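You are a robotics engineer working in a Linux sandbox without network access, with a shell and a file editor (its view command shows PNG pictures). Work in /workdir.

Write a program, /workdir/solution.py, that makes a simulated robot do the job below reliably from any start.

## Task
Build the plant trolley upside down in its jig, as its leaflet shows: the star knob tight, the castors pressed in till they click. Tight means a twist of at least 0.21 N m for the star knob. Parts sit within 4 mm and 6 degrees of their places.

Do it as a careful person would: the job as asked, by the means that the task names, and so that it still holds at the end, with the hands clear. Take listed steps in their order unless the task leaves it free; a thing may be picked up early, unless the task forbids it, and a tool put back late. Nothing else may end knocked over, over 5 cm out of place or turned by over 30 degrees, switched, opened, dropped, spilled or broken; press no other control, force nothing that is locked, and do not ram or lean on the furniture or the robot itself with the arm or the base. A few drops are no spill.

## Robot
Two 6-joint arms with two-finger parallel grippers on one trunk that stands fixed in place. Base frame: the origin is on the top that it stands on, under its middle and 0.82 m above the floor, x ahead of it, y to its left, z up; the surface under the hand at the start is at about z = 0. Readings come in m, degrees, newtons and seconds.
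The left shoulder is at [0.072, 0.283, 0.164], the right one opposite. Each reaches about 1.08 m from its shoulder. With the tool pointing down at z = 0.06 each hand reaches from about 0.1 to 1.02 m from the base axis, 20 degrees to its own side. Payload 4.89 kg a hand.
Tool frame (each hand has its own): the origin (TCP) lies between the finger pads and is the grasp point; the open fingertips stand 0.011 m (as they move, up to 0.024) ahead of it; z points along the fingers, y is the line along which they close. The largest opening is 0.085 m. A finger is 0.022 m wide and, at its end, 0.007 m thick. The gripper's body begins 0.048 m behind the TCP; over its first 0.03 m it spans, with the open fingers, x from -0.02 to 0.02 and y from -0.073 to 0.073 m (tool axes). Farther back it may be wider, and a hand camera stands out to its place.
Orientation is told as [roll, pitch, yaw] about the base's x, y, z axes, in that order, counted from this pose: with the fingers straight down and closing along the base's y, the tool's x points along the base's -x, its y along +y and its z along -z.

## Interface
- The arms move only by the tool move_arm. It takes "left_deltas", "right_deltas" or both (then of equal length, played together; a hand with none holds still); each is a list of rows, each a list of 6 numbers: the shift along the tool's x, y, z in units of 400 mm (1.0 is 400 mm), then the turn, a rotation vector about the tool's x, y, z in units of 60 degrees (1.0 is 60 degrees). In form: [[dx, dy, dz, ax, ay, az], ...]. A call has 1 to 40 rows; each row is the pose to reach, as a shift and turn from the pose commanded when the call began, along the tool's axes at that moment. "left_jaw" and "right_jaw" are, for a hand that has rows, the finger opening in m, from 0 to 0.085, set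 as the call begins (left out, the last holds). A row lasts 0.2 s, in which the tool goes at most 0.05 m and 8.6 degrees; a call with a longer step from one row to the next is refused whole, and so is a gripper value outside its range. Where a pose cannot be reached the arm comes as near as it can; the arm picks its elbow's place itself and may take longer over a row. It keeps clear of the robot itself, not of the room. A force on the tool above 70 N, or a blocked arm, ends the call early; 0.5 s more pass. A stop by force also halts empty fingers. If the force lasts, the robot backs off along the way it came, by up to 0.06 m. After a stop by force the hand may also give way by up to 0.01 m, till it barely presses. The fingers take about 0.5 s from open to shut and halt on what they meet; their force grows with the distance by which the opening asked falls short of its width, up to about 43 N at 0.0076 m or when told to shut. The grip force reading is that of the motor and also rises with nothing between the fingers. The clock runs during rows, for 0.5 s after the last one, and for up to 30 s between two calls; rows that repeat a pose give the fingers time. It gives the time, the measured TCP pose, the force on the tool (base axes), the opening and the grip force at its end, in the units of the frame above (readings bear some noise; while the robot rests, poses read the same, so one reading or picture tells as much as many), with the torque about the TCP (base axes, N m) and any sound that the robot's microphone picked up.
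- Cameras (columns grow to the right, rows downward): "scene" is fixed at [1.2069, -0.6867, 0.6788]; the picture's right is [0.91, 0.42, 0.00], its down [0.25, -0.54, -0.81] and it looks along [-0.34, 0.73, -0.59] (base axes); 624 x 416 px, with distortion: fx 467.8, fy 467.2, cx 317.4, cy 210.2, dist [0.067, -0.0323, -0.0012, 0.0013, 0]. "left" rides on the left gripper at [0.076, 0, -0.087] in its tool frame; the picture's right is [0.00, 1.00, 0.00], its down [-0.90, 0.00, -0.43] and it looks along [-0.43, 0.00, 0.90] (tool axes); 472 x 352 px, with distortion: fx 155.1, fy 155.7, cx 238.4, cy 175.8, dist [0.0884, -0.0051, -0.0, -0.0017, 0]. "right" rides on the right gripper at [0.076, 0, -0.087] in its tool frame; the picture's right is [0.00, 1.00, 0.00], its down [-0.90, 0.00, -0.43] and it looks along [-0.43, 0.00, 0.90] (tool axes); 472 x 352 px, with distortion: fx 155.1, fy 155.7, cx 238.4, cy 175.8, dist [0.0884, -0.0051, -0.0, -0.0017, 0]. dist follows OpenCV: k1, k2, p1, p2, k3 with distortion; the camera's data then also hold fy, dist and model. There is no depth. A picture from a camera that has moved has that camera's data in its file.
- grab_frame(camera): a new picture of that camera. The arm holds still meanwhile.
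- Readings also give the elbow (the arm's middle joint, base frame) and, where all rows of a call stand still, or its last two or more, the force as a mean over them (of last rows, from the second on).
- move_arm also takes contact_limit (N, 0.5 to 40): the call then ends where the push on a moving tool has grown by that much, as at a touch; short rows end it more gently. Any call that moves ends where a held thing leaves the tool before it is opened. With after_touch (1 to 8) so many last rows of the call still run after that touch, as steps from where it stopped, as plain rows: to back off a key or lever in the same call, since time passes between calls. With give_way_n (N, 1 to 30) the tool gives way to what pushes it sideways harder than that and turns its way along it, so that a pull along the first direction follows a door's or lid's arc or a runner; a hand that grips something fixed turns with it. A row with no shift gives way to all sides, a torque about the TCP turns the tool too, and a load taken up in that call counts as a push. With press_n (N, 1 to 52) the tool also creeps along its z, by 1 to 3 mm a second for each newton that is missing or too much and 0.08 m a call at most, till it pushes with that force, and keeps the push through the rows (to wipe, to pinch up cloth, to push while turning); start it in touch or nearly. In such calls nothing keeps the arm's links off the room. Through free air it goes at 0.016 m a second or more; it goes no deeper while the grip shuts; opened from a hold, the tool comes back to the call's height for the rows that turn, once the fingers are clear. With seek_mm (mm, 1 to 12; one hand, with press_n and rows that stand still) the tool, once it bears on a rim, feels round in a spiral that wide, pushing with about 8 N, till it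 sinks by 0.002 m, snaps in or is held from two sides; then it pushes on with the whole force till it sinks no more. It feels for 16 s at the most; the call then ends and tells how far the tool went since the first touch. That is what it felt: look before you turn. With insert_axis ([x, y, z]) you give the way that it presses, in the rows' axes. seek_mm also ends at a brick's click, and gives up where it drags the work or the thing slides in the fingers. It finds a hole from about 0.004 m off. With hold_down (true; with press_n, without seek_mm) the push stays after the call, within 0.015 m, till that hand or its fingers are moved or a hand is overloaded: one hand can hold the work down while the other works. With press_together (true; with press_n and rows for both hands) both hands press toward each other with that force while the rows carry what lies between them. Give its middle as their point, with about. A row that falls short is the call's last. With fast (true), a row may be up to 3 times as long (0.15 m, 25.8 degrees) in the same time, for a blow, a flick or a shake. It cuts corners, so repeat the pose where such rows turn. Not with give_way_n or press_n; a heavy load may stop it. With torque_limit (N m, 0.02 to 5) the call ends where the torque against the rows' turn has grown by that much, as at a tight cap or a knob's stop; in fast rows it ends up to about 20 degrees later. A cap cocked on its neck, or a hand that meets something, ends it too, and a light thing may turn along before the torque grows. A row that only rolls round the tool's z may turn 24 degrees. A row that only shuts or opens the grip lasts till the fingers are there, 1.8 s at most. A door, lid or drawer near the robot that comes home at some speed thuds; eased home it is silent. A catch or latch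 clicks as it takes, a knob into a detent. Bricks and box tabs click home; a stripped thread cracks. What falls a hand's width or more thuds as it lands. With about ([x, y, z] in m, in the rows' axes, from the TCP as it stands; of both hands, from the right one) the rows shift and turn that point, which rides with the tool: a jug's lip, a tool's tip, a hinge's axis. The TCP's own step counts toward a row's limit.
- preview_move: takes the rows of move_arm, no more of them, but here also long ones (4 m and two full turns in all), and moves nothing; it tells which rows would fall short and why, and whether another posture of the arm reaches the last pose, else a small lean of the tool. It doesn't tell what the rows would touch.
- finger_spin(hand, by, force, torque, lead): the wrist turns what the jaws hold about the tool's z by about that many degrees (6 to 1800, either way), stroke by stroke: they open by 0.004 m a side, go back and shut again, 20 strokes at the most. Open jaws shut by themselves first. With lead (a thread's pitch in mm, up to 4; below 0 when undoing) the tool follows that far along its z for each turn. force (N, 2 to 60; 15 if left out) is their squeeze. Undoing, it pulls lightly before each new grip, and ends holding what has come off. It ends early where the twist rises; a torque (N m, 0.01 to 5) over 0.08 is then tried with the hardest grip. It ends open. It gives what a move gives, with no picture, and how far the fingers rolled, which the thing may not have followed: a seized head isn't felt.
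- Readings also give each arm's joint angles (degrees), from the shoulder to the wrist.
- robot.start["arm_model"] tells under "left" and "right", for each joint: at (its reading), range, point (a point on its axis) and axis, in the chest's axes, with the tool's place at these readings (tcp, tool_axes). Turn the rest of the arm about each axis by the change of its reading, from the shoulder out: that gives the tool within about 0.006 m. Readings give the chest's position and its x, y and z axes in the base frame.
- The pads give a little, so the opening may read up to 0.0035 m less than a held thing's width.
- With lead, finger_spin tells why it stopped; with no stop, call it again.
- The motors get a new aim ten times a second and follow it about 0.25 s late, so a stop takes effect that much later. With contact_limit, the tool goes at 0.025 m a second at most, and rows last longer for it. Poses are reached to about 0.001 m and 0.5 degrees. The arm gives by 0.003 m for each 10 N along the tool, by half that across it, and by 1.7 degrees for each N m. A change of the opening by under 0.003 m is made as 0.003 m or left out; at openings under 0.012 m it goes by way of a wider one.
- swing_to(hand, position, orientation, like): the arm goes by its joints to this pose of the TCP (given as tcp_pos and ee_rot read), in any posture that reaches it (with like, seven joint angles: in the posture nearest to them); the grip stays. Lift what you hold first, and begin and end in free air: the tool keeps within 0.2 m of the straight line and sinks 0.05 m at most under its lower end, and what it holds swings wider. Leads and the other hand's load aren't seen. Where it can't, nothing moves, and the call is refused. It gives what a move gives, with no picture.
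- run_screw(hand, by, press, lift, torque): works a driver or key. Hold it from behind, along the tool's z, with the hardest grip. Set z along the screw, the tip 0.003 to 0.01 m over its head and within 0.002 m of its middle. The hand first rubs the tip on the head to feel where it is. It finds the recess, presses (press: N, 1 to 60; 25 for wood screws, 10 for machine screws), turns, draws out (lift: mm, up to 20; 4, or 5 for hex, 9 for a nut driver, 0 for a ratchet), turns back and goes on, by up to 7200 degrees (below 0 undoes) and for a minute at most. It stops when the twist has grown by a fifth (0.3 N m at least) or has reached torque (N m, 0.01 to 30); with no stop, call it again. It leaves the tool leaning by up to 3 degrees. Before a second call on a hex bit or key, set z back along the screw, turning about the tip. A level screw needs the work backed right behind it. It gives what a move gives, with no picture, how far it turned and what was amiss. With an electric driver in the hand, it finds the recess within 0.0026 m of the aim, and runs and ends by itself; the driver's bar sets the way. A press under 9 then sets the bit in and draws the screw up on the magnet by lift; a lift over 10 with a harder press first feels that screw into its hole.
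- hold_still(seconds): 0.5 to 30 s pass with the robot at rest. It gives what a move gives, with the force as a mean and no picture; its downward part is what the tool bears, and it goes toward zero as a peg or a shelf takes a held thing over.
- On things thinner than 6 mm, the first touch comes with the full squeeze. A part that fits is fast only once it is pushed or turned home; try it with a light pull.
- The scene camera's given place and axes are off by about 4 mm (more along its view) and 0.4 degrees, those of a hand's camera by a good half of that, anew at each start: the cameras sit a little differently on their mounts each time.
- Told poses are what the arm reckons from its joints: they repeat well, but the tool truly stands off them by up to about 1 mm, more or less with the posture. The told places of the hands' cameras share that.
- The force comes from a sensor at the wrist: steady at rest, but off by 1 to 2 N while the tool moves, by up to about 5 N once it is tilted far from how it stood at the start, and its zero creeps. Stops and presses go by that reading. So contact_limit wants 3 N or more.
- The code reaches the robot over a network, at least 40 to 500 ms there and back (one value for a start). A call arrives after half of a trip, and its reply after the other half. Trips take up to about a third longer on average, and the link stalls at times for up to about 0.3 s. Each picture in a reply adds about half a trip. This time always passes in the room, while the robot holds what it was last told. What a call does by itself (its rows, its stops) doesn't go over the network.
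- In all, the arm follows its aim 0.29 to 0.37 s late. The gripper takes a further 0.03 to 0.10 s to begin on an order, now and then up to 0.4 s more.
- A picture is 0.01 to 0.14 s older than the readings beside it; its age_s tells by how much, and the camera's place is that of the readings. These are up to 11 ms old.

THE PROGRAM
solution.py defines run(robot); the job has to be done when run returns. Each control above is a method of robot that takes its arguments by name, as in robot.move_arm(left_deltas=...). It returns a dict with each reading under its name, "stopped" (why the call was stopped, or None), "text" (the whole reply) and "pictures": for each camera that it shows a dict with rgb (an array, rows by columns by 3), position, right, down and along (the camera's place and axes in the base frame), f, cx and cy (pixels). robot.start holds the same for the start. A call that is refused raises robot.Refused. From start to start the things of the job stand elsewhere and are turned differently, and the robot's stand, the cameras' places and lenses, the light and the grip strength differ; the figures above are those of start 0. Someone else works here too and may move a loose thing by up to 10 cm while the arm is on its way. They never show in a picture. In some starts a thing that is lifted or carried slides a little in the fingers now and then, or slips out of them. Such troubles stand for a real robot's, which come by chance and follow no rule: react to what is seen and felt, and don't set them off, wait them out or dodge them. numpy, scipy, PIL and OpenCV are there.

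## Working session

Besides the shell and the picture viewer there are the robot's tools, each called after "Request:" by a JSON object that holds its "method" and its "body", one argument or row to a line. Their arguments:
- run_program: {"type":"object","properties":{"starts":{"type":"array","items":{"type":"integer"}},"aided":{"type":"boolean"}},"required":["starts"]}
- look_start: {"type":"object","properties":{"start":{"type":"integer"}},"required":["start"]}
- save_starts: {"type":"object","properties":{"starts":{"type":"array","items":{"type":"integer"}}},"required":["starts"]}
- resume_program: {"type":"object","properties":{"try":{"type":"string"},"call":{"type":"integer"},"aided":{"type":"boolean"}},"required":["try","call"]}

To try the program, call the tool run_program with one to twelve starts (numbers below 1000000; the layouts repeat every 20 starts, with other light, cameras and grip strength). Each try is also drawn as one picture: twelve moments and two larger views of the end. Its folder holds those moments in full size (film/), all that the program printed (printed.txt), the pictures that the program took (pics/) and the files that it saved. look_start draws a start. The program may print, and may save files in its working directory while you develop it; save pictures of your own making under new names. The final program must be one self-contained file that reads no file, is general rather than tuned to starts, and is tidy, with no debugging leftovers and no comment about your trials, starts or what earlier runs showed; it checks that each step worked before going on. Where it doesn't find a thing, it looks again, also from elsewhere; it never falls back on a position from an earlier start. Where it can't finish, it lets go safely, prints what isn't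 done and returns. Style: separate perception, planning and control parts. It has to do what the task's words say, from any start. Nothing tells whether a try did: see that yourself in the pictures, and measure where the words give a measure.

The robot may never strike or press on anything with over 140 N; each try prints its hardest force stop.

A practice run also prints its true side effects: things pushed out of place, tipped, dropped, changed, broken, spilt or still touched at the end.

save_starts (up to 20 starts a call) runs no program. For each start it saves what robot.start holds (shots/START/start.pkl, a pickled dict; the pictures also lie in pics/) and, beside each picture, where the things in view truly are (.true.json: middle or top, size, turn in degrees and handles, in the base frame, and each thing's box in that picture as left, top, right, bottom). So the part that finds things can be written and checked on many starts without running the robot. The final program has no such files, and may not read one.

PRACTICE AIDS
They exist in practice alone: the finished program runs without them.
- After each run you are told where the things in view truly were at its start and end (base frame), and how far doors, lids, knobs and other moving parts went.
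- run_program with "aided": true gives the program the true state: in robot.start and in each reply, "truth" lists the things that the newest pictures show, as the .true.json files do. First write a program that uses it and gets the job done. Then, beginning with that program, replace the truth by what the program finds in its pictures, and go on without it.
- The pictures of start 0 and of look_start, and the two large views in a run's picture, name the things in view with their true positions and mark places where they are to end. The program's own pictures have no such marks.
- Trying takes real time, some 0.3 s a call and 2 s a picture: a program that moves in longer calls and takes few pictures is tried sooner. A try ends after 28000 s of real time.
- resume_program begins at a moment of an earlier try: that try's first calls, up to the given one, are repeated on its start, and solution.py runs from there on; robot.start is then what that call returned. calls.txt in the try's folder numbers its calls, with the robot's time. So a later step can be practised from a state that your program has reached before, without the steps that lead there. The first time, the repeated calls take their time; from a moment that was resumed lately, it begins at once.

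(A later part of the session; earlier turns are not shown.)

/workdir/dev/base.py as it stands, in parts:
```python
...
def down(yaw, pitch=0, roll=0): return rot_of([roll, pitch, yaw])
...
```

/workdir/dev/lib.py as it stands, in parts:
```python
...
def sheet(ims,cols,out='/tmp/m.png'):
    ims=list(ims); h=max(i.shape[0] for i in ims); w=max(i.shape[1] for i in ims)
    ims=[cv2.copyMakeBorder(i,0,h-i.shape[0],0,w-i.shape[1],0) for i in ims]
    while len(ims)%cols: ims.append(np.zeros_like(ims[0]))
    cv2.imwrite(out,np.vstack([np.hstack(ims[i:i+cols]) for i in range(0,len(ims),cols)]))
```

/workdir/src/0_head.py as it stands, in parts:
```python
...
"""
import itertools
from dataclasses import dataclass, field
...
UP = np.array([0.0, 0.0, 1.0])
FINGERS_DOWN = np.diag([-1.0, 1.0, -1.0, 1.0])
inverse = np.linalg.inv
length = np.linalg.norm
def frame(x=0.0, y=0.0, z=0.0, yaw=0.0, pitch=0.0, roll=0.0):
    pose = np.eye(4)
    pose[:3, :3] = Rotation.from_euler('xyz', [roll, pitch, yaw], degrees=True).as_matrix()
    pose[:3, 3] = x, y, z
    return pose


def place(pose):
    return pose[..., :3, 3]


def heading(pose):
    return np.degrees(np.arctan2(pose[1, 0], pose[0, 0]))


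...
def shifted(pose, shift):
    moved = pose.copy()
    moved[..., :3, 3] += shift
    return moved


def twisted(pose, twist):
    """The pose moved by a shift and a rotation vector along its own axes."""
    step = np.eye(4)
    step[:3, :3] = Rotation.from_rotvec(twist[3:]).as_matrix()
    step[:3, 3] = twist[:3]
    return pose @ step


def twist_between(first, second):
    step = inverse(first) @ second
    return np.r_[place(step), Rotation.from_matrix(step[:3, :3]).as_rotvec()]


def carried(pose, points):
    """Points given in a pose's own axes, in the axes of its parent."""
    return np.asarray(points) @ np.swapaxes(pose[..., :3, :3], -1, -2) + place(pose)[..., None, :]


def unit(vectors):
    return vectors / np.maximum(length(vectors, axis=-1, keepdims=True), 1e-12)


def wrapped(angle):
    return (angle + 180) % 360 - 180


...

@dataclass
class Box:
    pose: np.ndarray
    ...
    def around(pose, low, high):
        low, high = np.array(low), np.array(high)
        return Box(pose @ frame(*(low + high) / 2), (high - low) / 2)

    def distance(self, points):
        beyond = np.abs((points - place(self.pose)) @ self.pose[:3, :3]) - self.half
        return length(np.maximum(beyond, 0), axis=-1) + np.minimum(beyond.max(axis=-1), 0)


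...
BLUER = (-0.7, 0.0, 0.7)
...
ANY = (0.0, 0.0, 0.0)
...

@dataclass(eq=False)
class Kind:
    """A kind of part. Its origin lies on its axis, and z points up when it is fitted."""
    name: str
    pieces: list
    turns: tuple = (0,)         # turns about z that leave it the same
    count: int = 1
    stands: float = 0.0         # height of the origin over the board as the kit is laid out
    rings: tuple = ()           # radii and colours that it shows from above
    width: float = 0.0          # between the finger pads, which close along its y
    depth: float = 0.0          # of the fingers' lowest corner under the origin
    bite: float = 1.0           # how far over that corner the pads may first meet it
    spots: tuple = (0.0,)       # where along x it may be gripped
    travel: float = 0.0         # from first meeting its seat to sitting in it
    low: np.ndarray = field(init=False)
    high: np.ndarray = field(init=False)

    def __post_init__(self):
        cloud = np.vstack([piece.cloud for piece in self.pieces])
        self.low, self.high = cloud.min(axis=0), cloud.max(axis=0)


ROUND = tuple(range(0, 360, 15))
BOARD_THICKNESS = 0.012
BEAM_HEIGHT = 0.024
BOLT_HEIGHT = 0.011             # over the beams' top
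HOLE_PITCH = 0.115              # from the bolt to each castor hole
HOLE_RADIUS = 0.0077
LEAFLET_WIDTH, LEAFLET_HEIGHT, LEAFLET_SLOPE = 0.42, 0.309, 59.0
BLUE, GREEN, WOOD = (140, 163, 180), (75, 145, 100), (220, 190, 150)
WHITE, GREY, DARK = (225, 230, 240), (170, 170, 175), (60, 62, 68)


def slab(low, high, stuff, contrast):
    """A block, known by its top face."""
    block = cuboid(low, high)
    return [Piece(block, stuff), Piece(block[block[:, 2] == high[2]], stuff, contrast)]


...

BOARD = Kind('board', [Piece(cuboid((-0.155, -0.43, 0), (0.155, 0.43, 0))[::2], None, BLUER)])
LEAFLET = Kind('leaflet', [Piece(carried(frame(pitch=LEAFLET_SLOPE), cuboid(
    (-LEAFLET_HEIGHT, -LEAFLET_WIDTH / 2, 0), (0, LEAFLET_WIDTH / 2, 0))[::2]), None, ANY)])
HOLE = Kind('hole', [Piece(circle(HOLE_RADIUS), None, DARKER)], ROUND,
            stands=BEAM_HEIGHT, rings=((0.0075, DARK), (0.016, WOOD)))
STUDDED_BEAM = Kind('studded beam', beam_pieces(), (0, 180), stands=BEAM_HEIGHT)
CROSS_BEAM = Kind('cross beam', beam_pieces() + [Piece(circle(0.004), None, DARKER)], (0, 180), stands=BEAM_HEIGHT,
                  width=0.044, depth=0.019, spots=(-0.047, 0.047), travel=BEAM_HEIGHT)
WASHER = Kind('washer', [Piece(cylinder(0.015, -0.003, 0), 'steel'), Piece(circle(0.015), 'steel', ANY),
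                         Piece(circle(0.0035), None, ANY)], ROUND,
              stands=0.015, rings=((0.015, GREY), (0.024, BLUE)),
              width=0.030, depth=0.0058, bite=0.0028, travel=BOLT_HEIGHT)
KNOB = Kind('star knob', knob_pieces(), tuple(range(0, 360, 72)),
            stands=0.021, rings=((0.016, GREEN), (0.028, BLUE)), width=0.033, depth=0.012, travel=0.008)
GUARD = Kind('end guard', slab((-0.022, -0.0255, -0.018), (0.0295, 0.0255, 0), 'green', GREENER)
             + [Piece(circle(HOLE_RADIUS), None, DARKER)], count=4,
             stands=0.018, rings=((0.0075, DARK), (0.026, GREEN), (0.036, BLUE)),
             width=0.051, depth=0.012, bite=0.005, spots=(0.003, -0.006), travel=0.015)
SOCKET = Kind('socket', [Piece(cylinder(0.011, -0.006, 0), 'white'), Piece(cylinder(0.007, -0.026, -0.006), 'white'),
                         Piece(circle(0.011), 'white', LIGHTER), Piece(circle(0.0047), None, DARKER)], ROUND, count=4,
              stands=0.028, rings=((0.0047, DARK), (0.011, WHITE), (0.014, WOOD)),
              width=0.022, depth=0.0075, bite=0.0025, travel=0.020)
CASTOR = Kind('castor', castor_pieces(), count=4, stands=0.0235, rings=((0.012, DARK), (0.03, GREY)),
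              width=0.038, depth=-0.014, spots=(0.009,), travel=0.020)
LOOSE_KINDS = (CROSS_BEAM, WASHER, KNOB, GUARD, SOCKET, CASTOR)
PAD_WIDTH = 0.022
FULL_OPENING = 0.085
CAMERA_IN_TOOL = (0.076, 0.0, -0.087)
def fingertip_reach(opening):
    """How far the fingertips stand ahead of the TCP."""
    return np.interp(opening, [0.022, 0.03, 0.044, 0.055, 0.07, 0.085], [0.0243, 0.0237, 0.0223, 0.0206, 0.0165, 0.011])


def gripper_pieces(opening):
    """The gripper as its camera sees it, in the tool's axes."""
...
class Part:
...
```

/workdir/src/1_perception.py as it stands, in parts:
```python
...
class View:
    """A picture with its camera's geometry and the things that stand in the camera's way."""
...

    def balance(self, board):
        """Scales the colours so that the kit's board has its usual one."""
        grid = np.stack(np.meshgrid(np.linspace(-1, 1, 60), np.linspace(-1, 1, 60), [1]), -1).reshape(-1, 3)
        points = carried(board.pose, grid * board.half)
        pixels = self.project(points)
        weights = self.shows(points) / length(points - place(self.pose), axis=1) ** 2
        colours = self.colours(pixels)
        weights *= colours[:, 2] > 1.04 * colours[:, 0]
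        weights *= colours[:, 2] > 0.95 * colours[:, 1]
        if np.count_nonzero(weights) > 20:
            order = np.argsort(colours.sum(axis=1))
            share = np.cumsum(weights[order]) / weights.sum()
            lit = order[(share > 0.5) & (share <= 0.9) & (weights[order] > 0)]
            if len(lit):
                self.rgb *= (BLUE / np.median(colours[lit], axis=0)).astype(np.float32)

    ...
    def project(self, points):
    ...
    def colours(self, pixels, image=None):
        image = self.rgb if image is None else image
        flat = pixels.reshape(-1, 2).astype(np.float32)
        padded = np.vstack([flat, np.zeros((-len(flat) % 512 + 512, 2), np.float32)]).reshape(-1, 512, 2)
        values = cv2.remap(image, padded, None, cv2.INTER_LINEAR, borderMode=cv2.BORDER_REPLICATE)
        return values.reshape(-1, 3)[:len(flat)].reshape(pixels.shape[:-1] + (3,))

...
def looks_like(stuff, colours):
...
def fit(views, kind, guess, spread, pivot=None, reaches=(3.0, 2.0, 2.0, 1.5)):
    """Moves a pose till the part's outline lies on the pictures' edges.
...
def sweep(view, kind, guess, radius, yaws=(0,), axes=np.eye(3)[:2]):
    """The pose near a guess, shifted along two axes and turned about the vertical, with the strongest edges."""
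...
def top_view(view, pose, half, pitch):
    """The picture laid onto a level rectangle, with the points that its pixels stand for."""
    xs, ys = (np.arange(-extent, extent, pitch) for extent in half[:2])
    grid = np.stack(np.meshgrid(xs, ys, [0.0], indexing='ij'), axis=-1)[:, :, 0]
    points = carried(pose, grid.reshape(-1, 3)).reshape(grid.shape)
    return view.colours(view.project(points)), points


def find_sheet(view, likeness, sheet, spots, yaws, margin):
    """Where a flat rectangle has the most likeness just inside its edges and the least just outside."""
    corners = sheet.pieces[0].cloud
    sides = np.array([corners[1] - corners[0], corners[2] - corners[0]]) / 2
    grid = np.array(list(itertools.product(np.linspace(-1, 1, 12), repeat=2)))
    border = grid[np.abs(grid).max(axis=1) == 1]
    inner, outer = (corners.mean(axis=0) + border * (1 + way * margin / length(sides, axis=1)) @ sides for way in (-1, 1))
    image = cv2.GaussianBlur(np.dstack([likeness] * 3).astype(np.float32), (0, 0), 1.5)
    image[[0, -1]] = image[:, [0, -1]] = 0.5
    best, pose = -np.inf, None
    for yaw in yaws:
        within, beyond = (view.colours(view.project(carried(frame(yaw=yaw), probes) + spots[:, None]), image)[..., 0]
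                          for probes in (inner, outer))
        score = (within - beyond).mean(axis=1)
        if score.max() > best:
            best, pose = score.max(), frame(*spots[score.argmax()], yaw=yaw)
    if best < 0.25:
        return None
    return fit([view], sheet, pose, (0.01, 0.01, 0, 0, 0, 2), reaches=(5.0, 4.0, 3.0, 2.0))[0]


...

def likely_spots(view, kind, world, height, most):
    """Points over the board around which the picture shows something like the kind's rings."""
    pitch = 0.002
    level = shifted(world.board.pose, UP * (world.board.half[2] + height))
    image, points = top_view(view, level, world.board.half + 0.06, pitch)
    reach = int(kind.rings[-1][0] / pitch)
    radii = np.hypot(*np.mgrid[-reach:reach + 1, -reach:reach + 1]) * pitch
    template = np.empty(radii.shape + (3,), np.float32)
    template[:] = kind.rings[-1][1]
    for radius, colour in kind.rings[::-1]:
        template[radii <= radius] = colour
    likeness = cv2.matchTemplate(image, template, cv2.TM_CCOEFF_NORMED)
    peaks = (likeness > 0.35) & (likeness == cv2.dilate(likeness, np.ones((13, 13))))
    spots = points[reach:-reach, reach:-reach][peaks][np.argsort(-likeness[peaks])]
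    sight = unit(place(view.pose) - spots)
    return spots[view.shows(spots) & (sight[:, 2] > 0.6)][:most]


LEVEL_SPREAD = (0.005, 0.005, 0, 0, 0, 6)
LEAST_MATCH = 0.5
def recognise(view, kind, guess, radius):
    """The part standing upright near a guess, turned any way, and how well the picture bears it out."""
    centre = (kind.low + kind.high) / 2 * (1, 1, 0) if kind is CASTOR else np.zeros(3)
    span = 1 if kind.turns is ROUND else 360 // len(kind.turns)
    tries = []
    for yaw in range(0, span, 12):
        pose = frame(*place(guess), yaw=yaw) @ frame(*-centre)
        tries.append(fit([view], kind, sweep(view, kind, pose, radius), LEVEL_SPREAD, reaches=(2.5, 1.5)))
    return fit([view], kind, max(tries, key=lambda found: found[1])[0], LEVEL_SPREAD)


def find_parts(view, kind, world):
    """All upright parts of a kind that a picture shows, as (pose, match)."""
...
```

```bash
cd /workdir; python3 - <<'EOF'
h=open('src/0_head.py').read()
a=h.index("BOARD = Kind("); b=h.index("HOLE = Kind(")
h=h[:a]+'''BOARD = Kind('board', slab((-0.155, -0.43, -BOARD_THICKNESS), (0.155, 0.43, 0), None, BLUER))
LEAFLET = Kind('leaflet', slab((-0.309, -0.21, -0.003), (0, 0.21, 0), None, ANY))
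'''+h[b:]
h=h.replace("LEAFLET_WIDTH, LEAFLET_HEIGHT, LEAFLET_SLOPE = 0.42, 0.309, 59.0","LEAFLET_SLOPE = 59.0")
a=h.index("@dataclass\nclass World")
h=h[:a]+'''@dataclass(eq=False)
class Seat:
    """Where a part belongs: a pose on the part that carries it."""
    kind: Kind
    base: Part
    offset: np.ndarray

    @property
    def pose(self):
        return self.base.pose @ self.offset


@dataclass
class Load:
    """A part in a gripper, with its pose in the tool's axes."""
    part: Part
    hold: np.ndarray


@dataclass
class World:
    """What is known of the bench."""
    board: Part
    leaflet: Part
    parts: list = field(default_factory=list)
    racks: list = field(default_factory=list)

    @property
    def floor(self):
        return place(self.board.pose)[2]

    def loose(self, kind):
        return [part for part in self.parts if part.kind is kind and not part.fitted]

    def boxes(self, without=None):
        return [part.box for part in self.parts if part is not without] + self.racks + [self.leaflet.box]
'''
open('src/0_head.py','w').write(h)
p=open('src/1_perception.py').read()
p=p.replace("np.linspace(-1, 1, 60), [1]), -1).reshape(-1, 3)\n        points = carried(board.pose, grid * board.half)","np.linspace(-1, 1, 60), [0]), -1).reshape(-1, 3)\n        points = carried(board.pose, grid * BOARD.high)")
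p=p.replace("""    def balance(self""","""    def among(self, parts):
        \"\"\"The same view, knowing that these parts may hide what lies behind them.\"\"\"
        view = copy.copy(self)
        view.screens = self.screens + [(part.pose, part.kind.pieces) for part in parts]
        return view

    def balance(self""")
a=p.index('def find_sheet'); b=p.index('def likely_spots')
p=p[:a]+'''def find_sheet(view, likeness, sheet, spots, turns, margin):
    """Where a flat rectangle has the most likeness just inside its edges and the least just outside."""
    middle, half = (sheet.high + sheet.low) / 2, (sheet.high - sheet.low) / 2
    grid = np.array(list(itertools.product(np.linspace(-1, 1, 12), np.linspace(-1, 1, 12), [0])))
    border = grid[np.abs(grid).max(axis=1) == 1]
    image = cv2.GaussianBlur(np.dstack([likeness] * 3).astype(np.float32), (0, 0), 1.5)
    image[[0, -1]] = image[:, [0, -1]] = 0.5
    best, pose = 0.25, None
    for turn in turns:
        within, beyond = (view.colours(view.project(carried(turn, middle + border * (half + way)) + spots[:, None]), image)
                          for way in (-margin, margin))
        score = (within - beyond)[..., 0].mean(axis=1)
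        if score.max() > best:
            best, pose = score.max(), shifted(turn, spots[score.argmax()])
    return None if pose is None else Part(sheet, fit_sheet([view], sheet, pose))


def fit_sheet(views, sheet, guess):
    return fit(views, sheet, guess, (0.01, 0.01, 0, 0, 0, 2), reaches=(12.0, 8.0, 5.0, 3.0, 2.0))[0]


def find_board(view):
    """The kit's board, cool-coloured on the warm table, or None."""
    cool = (view.rgb[..., 2] - view.rgb[..., 0]) / (view.rgb.mean(axis=-1) + 1)
    spots = itertools.product(np.arange(0.4, 1.1, 0.015), np.arange(-0.4, 0.4, 0.015), [BOARD_THICKNESS])
    turns = [frame(yaw=yaw) for yaw in range(-12, 13, 3)]
    return find_sheet(view, np.clip(1 + cool / 0.4, 0, 1), BOARD, np.array(list(spots)), turns, 0.015)


def find_leaflet(view, board):
    """The leaflet that leans behind the board, or None."""
    shifts = np.array(list(itertools.product(np.arange(-0.2, 0.01, 0.01), np.arange(-0.4, 0.4, 0.01), [0.0])))
    spots = carried(board.pose, shifts + BOARD.low * (1, 0, 1))
    turns = [frame(yaw=heading(board.pose) + yaw, pitch=LEAFLET_SLOPE) for yaw in range(-9, 10, 3)]
    return find_sheet(view, looks_like('paper', view.rgb), LEAFLET, spots, turns, 0.012)


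'''+p[b:]
p=p.replace("""    level = shifted(world.board.pose, UP * (world.board.half[2] + height))
    image, points = top_view(view, level, world.board.half + 0.06, pitch)""","""    image, points = top_view(view, shifted(world.board.pose, UP * height), BOARD.high + 0.06, pitch)""")
p=p.replace("reaches=(2.5, 1.5)))","reaches=(2.5, 1.5)))")
open('src/1_perception.py','w').write(p)
h=open('src/0_head.py').read().replace("import itertools","import copy\nimport itertools"); open('src/0_head.py','w').write(h)
EOF
cat > src/2_planning.py <<'EOF'


# ======================================================================================
# Planning
# ======================================================================================

SIDES = ('left', 'right')
LEANS = (0, 4, 8, 12, 16, 20, 23, 26, 29, 32)
LOOK_OFFSET = frame(x=-0.04, z=-0.07)       # from a working pose to one that shows the spot
ROW_SHIFT, ROW_TURN = 0.04, 8.0
FINGER_PLAY = 0.018                         # how much wider than a part the fingers open


class ArmModel:
    """The links of one arm, for telling whether it reaches a pose and where they lie then."""

    def __init__(self, start, side):
        model = start['arm_model'][side]
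        chest = np.array(start['chest axes'])
        points = np.array(model['point']) @ chest + start['chest position']
        axes = np.array(model['axis']) @ chest
        self.base = points[0]
        self.upper, self.fore = (length(np.cross(points[b] - points[a], axes[1])) for a, b in ((1, 3), (3, 4)))
        self.offset = (points[5] - points[0]) @ axes[1]
        self.wrist = abs((points[6] - points[5]) @ axes[5])
        self.tool = abs((np.array(model['tcp']) - model['point'][5]) @ model['axis'][6])
        widest = np.radians(model['range'][3][1])
        self.span = np.sqrt(self.upper ** 2 + self.fore ** 2 - 2 * self.upper * self.fore * np.cos(widest))
        self.most_roll = model['range'][6][1]

    def solve(self, poses):
        """For each pose: reach to spare, bearing, wrist roll, and spheres (x, y, z, radius) around the links."""
        along = poses[:, :3, 2]
        hub = place(poses) - self.tool * along
        out = hub - self.base
        bearing = np.arctan2(out[:, 1], out[:, 0]) - np.arcsin(np.clip(self.offset / length(out[:, :2], axis=1), -1, 1))
        ahead = np.c_[np.cos(bearing), np.sin(bearing), np.zeros(len(poses))]
        across = np.cross(UP, ahead)
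        neck = unit(np.cross(along, across))
        knuckle = hub - self.wrist * neck
        wrist = knuckle - self.offset * across
        stretch = length(wrist - self.base, axis=1)
        rise = np.arcsin((wrist - self.base)[:, 2] / stretch) + np.arccos(np.clip(
            (self.upper ** 2 + stretch ** 2 - self.fore ** 2) / (2 * self.upper * stretch), -1, 1))
        elbow = self.base + self.upper * (np.cos(rise)[:, None] * ahead + np.sin(rise)[:, None] * UP)
        front = -poses[:, :3, 0]
        roll = np.degrees(np.arctan2((np.cross(front, neck) * along).sum(axis=1), (front * neck).sum(axis=1)))
        inward = np.sign(self.offset) * across
        links = [(elbow + 0.02 * inward, elbow + 0.14 * inward, 0.058, 4),
                 (elbow + 0.007 * inward, wrist + 0.007 * inward, 0.039, 18),
                 (wrist, knuckle, 0.041, 6), (knuckle, hub, 0.041, 4), (hub, hub + 0.14 * along, 0.04, 6)]
        spheres = [np.c_[a + (b - a) * share, np.full(len(poses), radius)]
                   for a, b, radius, count in links for share in np.linspace(0, 1, count)]
        return self.span - stretch, np.degrees(bearing), roll, np.stack(spheres, axis=1)


def gripper_spheres(opening):
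    tip, gap = fingertip_reach(opening), opening / 2
    finger = [(x, gap + 0.0035, tip - 0.0035, 0.0035) for x in (-0.0075, 0.0, 0.0075)]
    finger += [(x, gap + 0.008, tip - 0.018, 0.008) for x in (-0.004, 0.004)]
    finger += [(0.0, gap + 0.015, tip - 0.038, 0.015), (0.0, 0.053, -0.063, 0.02)]
    return np.vstack([finger, np.array(finger) * (1, -1, 1, 1), (0, 0, -0.085, 0.04), CAMERA_IN_TOOL + (0.025,)])


def load_spheres(load):
    low, high = load.part.kind.low, load.part.kind.high
    points = list(itertools.product(np.linspace(low[0], high[0], int((high[0] - low[0]) / 0.02) + 2),
                                    (low[1], 0.0, high[1]), (low[2], high[2])))
    return np.c_[carried(load.hold, points), np.zeros(len(points))]


def leaning(yaw, lean=0.0, towards=0.0):
    """A tool pose at the origin, the fingers leaning out of the vertical towards a heading."""
    return frame(yaw=towards, pitch=-lean) @ frame(yaw=yaw - towards) @ FINGERS_DOWN


def grips_on(kind, depth):
    """Tool poses in a part's axes that put the pads flat on its sides, down to a depth."""
    grips = []
    for spot, lean, way, yaw in itertools.product(kind.spots, LEANS, (1, -1), (0, 180)):
        if lean or way > 0:
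            slope = np.radians(lean)
            aside = max(PAD_WIDTH / 2 - kind.bite / max(np.tan(slope), 1e-6), 0.0) * np.cos(slope)
            tip = frame(x=spot + way * aside, z=PAD_WIDTH / 2 * np.sin(slope) - depth)
            grips.append(tip @ leaning(yaw, way * lean) @ frame(z=-fingertip_reach(kind.width)))
    return np.array(grips)


def turned(pose, turns):
    return np.array([pose @ frame(yaw=turn) for turn in turns])


@dataclass
class Transfer:
    """One hand's way to bring a part somewhere."""
    side: str
    part: Part
    pick_turn: float
    grip: np.ndarray
    seat_turn: float
    cost: float

    @property
    def pick(self):
        return self.part.pose @ frame(yaw=self.pick_turn) @ self.grip


class Planner:
    def __init__(self, start, world):
        self.arms = {side: ArmModel(start, side) for side in SIDES}
        self.world = world

    def margins(self, side, poses, opening, without=None, load=None):
        """For each pose, what is to spare: reach, wrist roll, room for the links and room for the hand."""
        arm = self.arms[side]
        reach, _, roll, links = arm.solve(poses)
        link_room = (self.world.leaflet.box.distance(links[..., :3]) - links[..., 3]).min(axis=1)
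        spheres = np.vstack([gripper_spheres(opening)] + ([load_spheres(load)] if load else []))
        centres = carried(poses, spheres[:, :3])
        hand_room = np.full(len(poses), 0.05)
        for box in self.world.boxes(without):
            near = (box.distance(place(poses)) < 0.25) & (reach > -0.01)
            hand_room[near] = np.minimum(hand_room[near], (box.distance(centres[near]) - spheres[:, 3]).min(axis=1))
        return reach, arm.most_roll - np.abs(roll), link_room, hand_room

    def strain(self, side, poses, opening, without=None):
        """How ill each pose suits the arm; infinite where it can't be taken."""
        reach, roll, link_room, hand_room = self.margins(side, poses, opening, without)
        possible = (reach > 0.002) & (roll > 2) & (link_room > -0.015) & (hand_room > 0)
        tight = sum(weight * np.exp(-np.maximum(margin, -0.02) / scale) for margin, weight, scale in (
            (reach, 3, 0.006), (roll, 3, 3.0), (link_room, 4, 0.012), (hand_room, 2, 0.003)))
        lean = np.degrees(np.arccos(np.clip(-poses[:, 2, 2], -1, 1)))
        return np.where(possible, tight + lean / 20 + 4 * np.maximum(-poses[:, 2, 0], 0), np.inf)

    def work_strain(self, side, poses, part):
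        """The same for working on a part at these poses, which takes a look at it first."""
        opening = min(part.kind.width + FINGER_PLAY, FULL_OPENING)
        flat = poses.reshape(-1, 4, 4)
        strain = self.strain(side, shifted(flat, 0.004 * UP), opening, part)
        for stage in (shifted(flat, (part.kind.travel + 0.012) * UP), flat @ LOOK_OFFSET):
            left = np.isfinite(strain)
            strain[left] += 0.3 * self.strain(side, stage[left], opening, part)
        return strain.reshape(poses.shape[:-2])

    def grips(self, part):
        return grips_on(part.kind, min(part.kind.depth, place(part.pose)[2] - self.world.floor - 0.0004))

    def transfer(self, side, part, goal):
        """The easiest way for one hand to bring a part to a pose."""
        kind, grips = part.kind, self.grips(part)
        pick_turns = [turn + 18 for turn in kind.turns] if kind is KNOB else kind.turns
        seat_turns = ROUND if kind is KNOB else kind.turns
        picks = turned(part.pose, pick_turns)[None] @ grips[:, None]
        places = turned(goal, seat_turns)[None] @ grips[:, None]
        rolls = [self.arms[side].solve(poses.reshape(-1, 4, 4))[2].reshape(poses.shape[:2]) for poses in (picks, places)]
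        cost = (self.work_strain(side, picks, part)[:, :, None] + self.work_strain(side, places, part)[:, None]
                + np.abs(rolls[0][:, :, None] - rolls[1][:, None]) / 300 + np.abs(rolls[0][:, :, None]) / 600)
        grip, pick, seat = np.unravel_index(cost.argmin(), cost.shape)
        return Transfer(side, part, pick_turns[pick], grips[grip], seat_turns[seat], cost.min())

    def best_transfer(self, parts, goal):
        """The easiest way to bring one of the parts to a pose, or None."""
        options = [self.transfer(side, part, goal) for side in SIDES for part in parts]
        return min((option for option in options if np.isfinite(option.cost)), key=lambda way: way.cost, default=None)

    def free_spots(self, room, without=None):
        """Points on the board with nothing within a distance."""
        steps = [np.arange(room - half, half - room + 1e-6, 0.025) for half in BOARD.high[:2]]
        spots = carried(self.world.board.pose, list(itertools.product(*steps, [0.0])))
        gaps = np.min([box.distance(spots + 0.01 * UP) for box in self.world.boxes(without)], axis=0)
        return spots[gaps > room]

    def relay(self, parts, goal):
        """A spot where one hand can set down one of the parts for the other to bring it on: (transfer, pose), or None."""
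        kind = parts[0].kind
        spots = self.free_spots(0.05) - UP * kind.low[2]
        if not len(spots):
            return None
        stops = np.array([frame(*spot, yaw=yaw) for spot in spots for yaw in range(0, 360 // len(kind.turns), 45)])
        stand_in = Part(kind, stops[0])
        grips = self.grips(stand_in)
        best, choice = np.inf, None
        for first, second in itertools.permutations(SIDES):
            onward = self.work_strain(second, turned(goal, kind.turns)[None] @ grips[:, None], stand_in).min(axis=1)
            if not np.isfinite(onward).any():
                continue
            easiest = np.argsort(onward)[:4]
            cost = (self.work_strain(second, stops[:, None] @ grips[easiest], stand_in) + onward[easiest]).min(axis=1)
            for stop in [index for index in np.argsort(cost) if np.isfinite(cost[index])][:60]:
                if cost[stop] < best:
                    way = min((self.transfer(first, part, stops[stop]) for part in parts), key=lambda way: way.cost)
                    if cost[stop] + way.cost < best:
                        best, choice = cost[stop] + way.cost, (way, stops[stop])
        return choice

    def viewpoint(self, side, point, distance, yaws):
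        """The easiest pose from which a hand's camera looks down on a point: (pose, strain)."""
        bearing = np.degrees(np.arctan2(*(point - self.arms[side].base)[1::-1]))
        poses = np.array([frame(*point) @ leaning(yaw, lean, bearing) @ frame(x=-0.04, z=-distance)
                          for yaw in yaws for lean in LEANS])
        strain = self.strain(side, poses, FULL_OPENING)
        return poses[strain.argmin()], strain.min()

    def park(self, side):
        """A pose over the board's end, out of the other hand's way."""
        corner = (BOARD.low[0] + 0.06, np.sign(self.arms[side].base[1]) * (BOARD.high[1] - 0.04), 0.19)
        return frame(*carried(self.world.board.pose, [corner])[0]) @ FINGERS_DOWN

    def between(self, side, start, goal):
        """Poses along the straight way to a goal, turning the way round that the wrist allows."""
        ends = np.array([start, goal])
        _, bearing, roll, _ = self.arms[side].solve(ends)
        axis = np.cross(-UP, ends[:, :3, 2])
        leans = unit(axis) * np.arcsin(np.clip(length(axis, axis=1, keepdims=True), 0, 1))
        upright = Rotation.from_rotvec(-leans).as_matrix() @ ends[:, :3, :3] @ FINGERS_DOWN[:3, :3]
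        yaws = bearing + roll + wrapped(np.array([heading(turn) for turn in upright]) - bearing - roll)
        turn = np.hypot(yaws[1] - yaws[0], 0.0) + np.degrees(length(leans[1] - leans[0]))
        count = int(np.ceil(max(length(place(goal) - place(start)) / ROW_SHIFT, turn / ROW_TURN, 1e-6)))
        shares = np.arange(1, count + 1)[:, None] / count
        poses = np.array([frame(yaw=yaw) @ FINGERS_DOWN for yaw in yaws[0] + (yaws[1] - yaws[0]) * shares[:, 0]])
        poses[:, :3, :3] = Rotation.from_rotvec(leans[0] + (leans[1] - leans[0]) * shares).as_matrix() @ poses[:, :3, :3]
        return shifted(poses, place(start) + (place(goal) - place(start)) * shares)

    def route(self, side, start, goal, opening, load=None):
        """Poses that lead to a goal, passing as low as leaves room all round."""
        without = load.part if load else None
        at_ends = [margin.min() for margin in self.margins(side, np.array([start, goal]), opening, without, load)]
        wanted = np.minimum((0.004, 1.0, 0.03, 0.015), np.array(at_ends) - 0.001)
        best, choice = np.inf, None
        for height in np.arange(min(place(start)[2], place(goal)[2]), 0.45, 0.02):
            corners = [start]
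            for end in (start, goal):
                if place(end)[2] < height - 0.005:
                    corners.append(end @ frame(z=(height - place(end)[2]) / end[2, 2]))
            legs = [self.between(side, a, b) for a, b in zip(corners, corners[1:] + [goal])]
            poses = np.concatenate([np.concatenate([leg, leg[-1:]]) for leg in legs])[:-1]
            fine = np.concatenate([poses, shifted(poses, (place(np.concatenate([[start], poses[:-1]])) - place(poses)) / 2)])
            least = np.array([margin.min() for margin in self.margins(side, fine, opening, without, load)])
            lack = np.maximum(wanted - least, 0) @ (3.0, 0.001, 1.0, 2.0)
            if lack < best - 0.001:
                best, choice = lack, poses
            if best < 0.001:
                break
        return choice
EOF
cat > src/3_control.py <<'EOF'


# ======================================================================================
# Control
# ======================================================================================

class Setback(Exception):
    """A step went wrong in a way that another attempt may mend."""


class Lost(Setback):
    """The part is no longer in the fingers."""


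class Stuck(Exception):
    """The job can't go on."""


class Hand:
    """One arm: keeps track of its commanded pose and offers guarded moves."""

    ROW_UNITS = np.r_[[0.4] * 3, [np.radians(60)] * 3]

    def __init__(self, robot, side):
        self.robot, self.side = robot, side
        self.load = None
        self.read(robot.start)
        self.aim = self.pose.copy()

    def read(self, reply):
        roll, pitch, yaw = reply[f'{self.side}_ee_rot']
        self.pose = frame(*reply[f'{self.side}_tcp_pos'], yaw, pitch, roll) @ FINGERS_DOWN
        self.force = np.array(reply[f'{self.side}_ft_force'])
        self.opening = reply[f'{self.side}_width']
        self.stopped = reply.get('stopped') or ''
        heard = ' '.join(line for line in reply.get('text', '').splitlines() if line.startswith('heard'))
        self.clicked = 'snap' in heard or 'click' in heard
        return reply

    @property
    def height(self):
        return place(self.pose)[2]

    def command(self, poses, jaw=None, **options):
        """Plays rows through these poses. Tells whether they ran to their end."""
        rows = [(twist_between(self.aim, pose) / self.ROW_UNITS).tolist() for pose in poses]
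        if jaw is not None:
            options[f'{self.side}_jaw'] = float(np.clip(jaw, 0, FULL_OPENING))
        self.read(self.robot.move_arm(**{f'{self.side}_deltas': rows}, **options))
        if 'line' in self.stopped:
            way = unit(place(poses[-1]) - place(self.aim))
            self.aim = shifted(self.aim, way * ((place(self.pose) - place(self.aim)) @ way))
        elif self.stopped or 'press_n' in options:
            self.aim = self.pose.copy()
        else:
            self.aim = poses[-1].copy()
        if self.load and self.opening < self.load.part.kind.width / 2:
            raise Lost(f'the {self.load.part.kind.name} slipped out')
        return not self.stopped

    def travel(self, poses, jaw=None):
        """Follows a path through free air."""
        for first in range(0, len(poses), 20):
            if not self.command(poses[first:first + 20], jaw if first == 0 else None):
                raise Setback(f'the {self.side} hand was stopped on its way')
        miss = twist_between(self.aim, self.pose)
        if length(miss[:3]) > 0.006 or length(miss[3:]) > 0.05:
            self.aim = self.pose.copy()
            raise Setback(f'the {self.side} hand fell short')
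        self.aim = twisted(self.aim, 0.3 * miss)

    def line(self, goal, step):
        twist = twist_between(self.aim, goal)
        count = int(np.ceil(max(length(twist[:3]) / step, np.degrees(length(twist[3:])) / 5, 1e-6)))
        return np.array([twisted(self.aim, twist * (index + 1) / count) for index in range(count)])

    def glide(self, goal, step=0.02, jaw=None):
        """A short straight move through free air."""
        self.travel(self.line(goal, step), jaw)

    def creep(self, shift, limit=5.0):
        """A slow straight move that ends at a touch. Tells whether it touched."""
        return not self.command(self.line(shifted(self.aim, shift), 0.004), contact_limit=limit)

    def seek(self, reach):
        """Feels round on a rim for the way down."""
        self.command([self.aim] * 2, press_n=8, seek_mm=reach, insert_axis=(-self.aim[2, :3]).tolist())

    def set_fingers(self, opening):
        self.command([self.aim] * 2, opening)

    def relax(self):
        """Takes the push off whatever the hand bears on."""
        if length(place(self.pose) - place(self.aim)) > 0.0012:
            self.command(self.line(shifted(self.aim, place(self.pose) - place(self.aim)), 0.006))

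    def press(self, most):
        """Pushes straight down in small steps till something clicks. Tells whether it did."""
        rest, start = self.force.copy(), self.height
        for _ in range(20):
            push = self.force - rest
            if push[2] > most or start - self.height > 0.008:
                break
            self.command([shifted(self.aim, np.r_[np.clip(push[:2] / 5000, -0.0015, 0.0015), -0.003])])
            if self.clicked:
                return True
        return False

    def screw(self, torque, lead):
        """Turns what the fingers hold till it is tight. Tells whether it became so."""
        self.load = None
        self.read(self.robot.finger_spin(hand=self.side, by=1800, force=20, torque=torque, lead=lead))
        self.aim = self.pose.copy()
        if 'nothing' in self.stopped:
            raise Lost('the knob left the fingers')
        return 'torque' in self.stopped

    def picture(self):
        return self.read(self.robot.grab_frame(camera=self.side))['pictures'][self.side]
EOF
cat > src/4_job.py <<'EOF'


# ======================================================================================
# The job
# ======================================================================================

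ATTEMPTS = 5
KNOB_TORQUE, KNOB_LEAD = 0.32, 1.0
MOST_PRESS = 46.0


class Job:
    def __init__(self, robot):
        self.robot = robot
        self.hands = {side: Hand(robot, side) for side in SIDES}
        self.mounts = {side: np.zeros(6) for side in SIDES}
        self.parked = dict.fromkeys(SIDES, False)
        self.world = self.planner = None
        self.steps_left = ['cross beam', 'washer', 'star knob', 'end guards', 'sockets', 'castors']

    # ---- moving and looking

    def go(self, hand, goal, opening=None):
        """Brings a hand to a pose through free air, once the other is out of its way."""
        for other in self.hands.values():
            if other is not hand:
                self.park(other)
        self.parked[hand.side] = False
        width = max(hand.opening, opening or 0.0)
        hand.travel(self.planner.route(hand.side, hand.aim, goal, width, hand.load), opening)

    def park(self, hand):
        if not self.parked[hand.side]:
            hand.travel(self.planner.route(hand.side, hand.aim, self.planner.park(hand.side), hand.opening, hand.load))
            self.parked[hand.side] = True

    def look(self, hand):
        view = View(hand.picture(), self.mounts[hand.side], [(hand.pose, gripper_pieces(hand.opening))])
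        view.balance(self.world.board)
        return view

    def others(self, part):
        return [other for other in self.world.parts
                if other is not part and part.box.distance(place(other.pose)) < 0.15]

    # ---- finding the kit

    def find_bench(self):
        picture = self.robot.start['pictures']['scene']
        for _ in range(3):
            view = View(picture)
            board = find_board(view)
            if board:
                view.balance(board)
                leaflet = find_leaflet(view, board)
                if leaflet:
                    self.world = World(board, leaflet)
                    self.planner = Planner(self.robot.start, self.world)
                    return
            for hand in self.hands.values():
                hand.glide(shifted(hand.aim, (0, 0.05 * np.sign(place(hand.aim)[1]), 0.06)))
            picture = self.robot.grab_frame(camera='scene')['pictures']['scene']
        raise Stuck('the kit and its leaflet were not found')

    def overview(self, along, yaw=0.0):
        """A picture from high over the board, so far along it."""
        point = carried(self.world.board.pose, [(0.0, along, 0.0)])[0]
        yaws = [heading(self.world.board.pose) + yaw]
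        options = {side: self.planner.viewpoint(side, point, 0.18, yaws) for side in SIDES}
        side = min(SIDES, key=lambda name: options[name][1])
        self.go(self.hands[side], options[side][0], FULL_OPENING)
        return side, self.look(self.hands[side])

    def take_stock(self, views):
        """Lists the parts that the pictures show."""
        for kind in LOOSE_KINDS:
            found = sorted((item for view in views for item in find_parts(view, kind, self.world)), key=lambda item: -item[1])
            for pose, _ in found:
                part = Part(kind, pose)
                room = all(other.box.distance(place(part.box.pose)) > 0.005 for other in self.world.parts)
                if room and len(self.world.loose(kind)) < kind.count + (kind is CROSS_BEAM):
                    self.world.parts.append(part)

    def survey(self):
        self.find_bench()
        views = [self.overview(along) for along in (-0.28, 0.0, 0.28)]
        self.take_stock([view for _, view in views])
        beams = sorted(self.world.loose(CROSS_BEAM), key=lambda beam: abs(beam.pose[:3, 0] @ self.world.board.pose[:3, 0]))
        if len(beams) < 2:
            raise Stuck('the beams were not found')
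        beams[0].kind, beams[0].fitted = STUDDED_BEAM, True
        self.world.racks = [Box.around(part.pose, (-0.06, -0.02, -0.03), (0.06, 0.02, 0)) for part in self.world.loose(CASTOR)]
        self.world.racks += [Box.around(part.pose, (-0.025, -0.025, -0.03), (0.025, 0.025, -0.0115)) for part in self.world.loose(SOCKET)]
        self.feel_board(self.hands['left'])
        for side in SIDES:
            self.calibrate(self.hands[side], [view for name, view in views if name == side])
        views = [view for _, view in views]
        for part in (self.world.board, self.world.leaflet):
            part.pose = fit_sheet(views, part.kind, part.pose)
        for part in self.world.parts:
            part.pose = fit([view.among(self.others(part)) for view in views], part.kind, part.pose, LEVEL_SPREAD)[0]
        return beams[0]

    def feel_board(self, hand):
        """Takes the board's height by a light touch."""
        spots = self.planner.free_spots(0.04)
        poses = np.array([frame(*spot + UP * fingertip_reach(0.0)) @ FINGERS_DOWN for spot in spots])
        pose = poses[self.planner.strain(hand.side, poses, 0.02).argmin()]
        self.go(hand, shifted(pose, 0.05 * UP), 0.02)
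        hand.creep(-0.06 * UP, 4.0)
        rise = hand.height - place(pose)[2]
        hand.glide(shifted(hand.aim, 0.05 * UP))
        if abs(rise) < 0.006:
            for thing in [self.world.board] + self.world.parts + self.world.racks:
                thing.pose = shifted(thing.pose, rise * UP)

    def calibrate(self, hand, views):
        """Finds how a hand's camera sits, by looking at the same holes from three sides."""
        marks = [(SOCKET, part.pose) for part in self.world.loose(SOCKET)]
        marks += [(HOLE, part.pose) for part in self.world.loose(GUARD)]
        marks += [(HOLE, part.pose @ frame(x=x)) for part in self.world.parts if part.kind in (STUDDED_BEAM, CROSS_BEAM)
                  for x in (-HOLE_PITCH, HOLE_PITCH)]
        rings = [[self.planner.viewpoint(hand.side, place(pose), 0.09, [yaw]) for yaw in (110, 0, -110)] for _, pose in marks]
        for pose, _ in min(rings, key=lambda ring: sum(strain for _, strain in ring)):
            self.go(hand, pose, FULL_OPENING)
            views.append(self.look(hand))
        self.mounts[hand.side] = calibrate(views, marks)[0]

    # ---- picking up and putting down

    def sight(self, view, part, radius=0.006):
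        """Brings a part's pose up to date from a picture. Tells whether it is there."""
        view = view.among(self.others(part))
        pose, match = fit([view], part.kind, sweep(view, part.kind, part.pose, radius), LEVEL_SPREAD)
        if match > LEAST_MATCH:
            part.pose = pose
        return match > LEAST_MATCH

    def pick(self, transfer):
        hand, part, kind = self.hands[transfer.side], transfer.part, transfer.part.kind
        self.go(hand, transfer.pick @ LOOK_OFFSET, kind.width + FINGER_PLAY)
        if not self.sight(self.look(hand), part):
            raise Lost(f'the {kind.name} is not where it was')
        clear = kind.high[2] + kind.depth + 0.01
        hand.glide(shifted(transfer.pick, clear * UP))
        if hand.creep(place(transfer.pick) - place(hand.aim)) and hand.height > place(transfer.pick)[2] + 0.002:
            hand.glide(shifted(hand.aim, clear * UP))
            raise Lost(f'the fingers met something at the {kind.name}')
        hand.set_fingers(0.0)
        if abs(hand.opening - kind.width) > 0.004:
            hand.set_fingers(kind.width + FINGER_PLAY)
            hand.glide(shifted(hand.aim, clear * UP))
            raise Lost(f'the fingers missed the {kind.name}')
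        hold = inverse(hand.pose) @ part.pose @ frame(yaw=transfer.pick_turn)
        hold[1, 3] = 0.0
        hand.load = Load(part, hold)
        hand.glide(shifted(hand.aim, (kind.travel + 0.015) * UP))
        return hand

    def inspect(self, hand, view):
        """Measures how the part lies in the fingers."""
        load = hand.load
        guess = hand.pose @ load.hold
        pivot = frame(*place(hand.pose @ frame(z=0.015))) @ shifted(hand.pose, -place(hand.pose))
        pose, match = fit([view], load.part.kind, guess, (0.001, 0.0005, 0.0003, 0.2, 0.5, 0.3), pivot)
        if match > LEAST_MATCH:
            load.hold = inverse(hand.pose) @ pose
        load.part.pose = hand.pose @ load.hold

    def sight_seat(self, view, seat):
        if not self.sight(view, seat.base, 0.004):
            raise Setback(f'the seat for the {seat.kind.name} was not seen')
        pose = seat.pose
        if seat.kind in (GUARD, SOCKET):
            hole = shifted(pose, -UP * place(seat.offset)[2])
            found, match = fit([view.among(self.others(seat.base))], HOLE, hole, LEVEL_SPREAD)
            if match > LEAST_MATCH:
                pose = shifted(pose, place(found) - place(hole))
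        return pose

    def lower(self, hand, goal, slack, reach):
        """Lowers the load till it is within slack of the goal's height, feeling for the way in where it stops short."""
        for _ in range(3):
            hand.creep((place(goal)[2] - 0.003 - hand.height) * UP)
            if hand.height < place(goal)[2] + slack:
                return
            hand.seek(reach)
            if hand.height < place(goal)[2] + slack:
                return
        raise Setback(f'the {hand.load.part.kind.name} did not go in')

    def let_go(self, hand, part):
        hand.relax()
        hand.load = None
        hand.set_fingers(part.kind.width + FINGER_PLAY)
        hand.glide(shifted(hand.aim, (part.kind.high[2] + part.kind.depth + 0.012) * UP))

    def hover(self, hand, goal):
        hand.glide(shifted(goal, 0.008 * UP))
        hand.glide(goal)

    def put(self, hand, seat, turn):
        """Carries the load to its seat, fits it there and checks it."""
        part, kind = hand.load.part, seat.kind
        look = seat.pose @ frame(yaw=turn) @ inverse(hand.load.hold) @ LOOK_OFFSET
        self.go(hand, look)
        view = self.look(hand)
        self.inspect(hand, view)
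        target = self.sight_seat(view, seat) @ frame(yaw=turn)
        goal = target @ inverse(hand.load.hold)
        outward = 0.004 * target[:3, 0] * (kind is GUARD)
        self.hover(hand, shifted(goal, outward + (kind.travel + 0.004) * UP))
        if kind is KNOB:
            hand.creep(-0.012 * UP)
            hand.seek(3)
            if not any(hand.screw(KNOB_TORQUE, KNOB_LEAD) for _ in range(6)):
                raise Setback('the knob did not become tight')
        else:
            self.lower(hand, goal, {WASHER: 0.005, SOCKET: 0.004, CASTOR: 0.005}.get(kind, 0.0025), 2 if kind is GUARD else 3)
        if kind is GUARD:
            hand.creep(target[:3, 0] * ((place(goal) - place(hand.pose)) @ target[:3, 0]) + 0.0003 * UP, 4.0)
        if kind is CASTOR and not hand.clicked and not hand.press(MOST_PRESS):
            print('no click')
        self.let_go(hand, part)
        part.pose, part.fitted = target, True
        self.go(hand, look)
        if not self.sight(self.look(hand), part):
            print('not seen in its seat', kind.name)
        return part

    def set_down(self, hand, pose, turn):
        part = hand.load.part
        goal = pose @ frame(yaw=turn) @ inverse(hand.load.hold)
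        self.go(hand, shifted(goal, 0.03 * UP))
        hand.creep(-0.036 * UP)
        part.pose = hand.pose @ hand.load.hold
        part.pose = frame(*place(part.pose)[:2], place(pose)[2], heading(part.pose))
        self.let_go(hand, part)

    def install(self, seat):
        parts = self.world.loose(seat.kind)
        transfer = self.planner.best_transfer(parts, seat.pose)
        if transfer is None:
            first, stop = self.planner.relay(parts, seat.pose)
            self.set_down(self.pick(first), stop, first.seat_turn)
            transfer = self.planner.best_transfer([first.part], seat.pose)
        return self.put(self.pick(transfer), seat, transfer.seat_turn)

    def build(self):
        studded = self.survey()
        if studded.pose[:3, 0] @ self.world.board.pose[:3, 1] < 0:
            studded.pose = studded.pose @ frame(yaw=180)
        cross = self.install(Seat(CROSS_BEAM, studded, frame(yaw=90)))
        if cross.pose[:3, 0] @ studded.pose[:3, 1] < 0:
            cross.pose = cross.pose @ frame(yaw=180)
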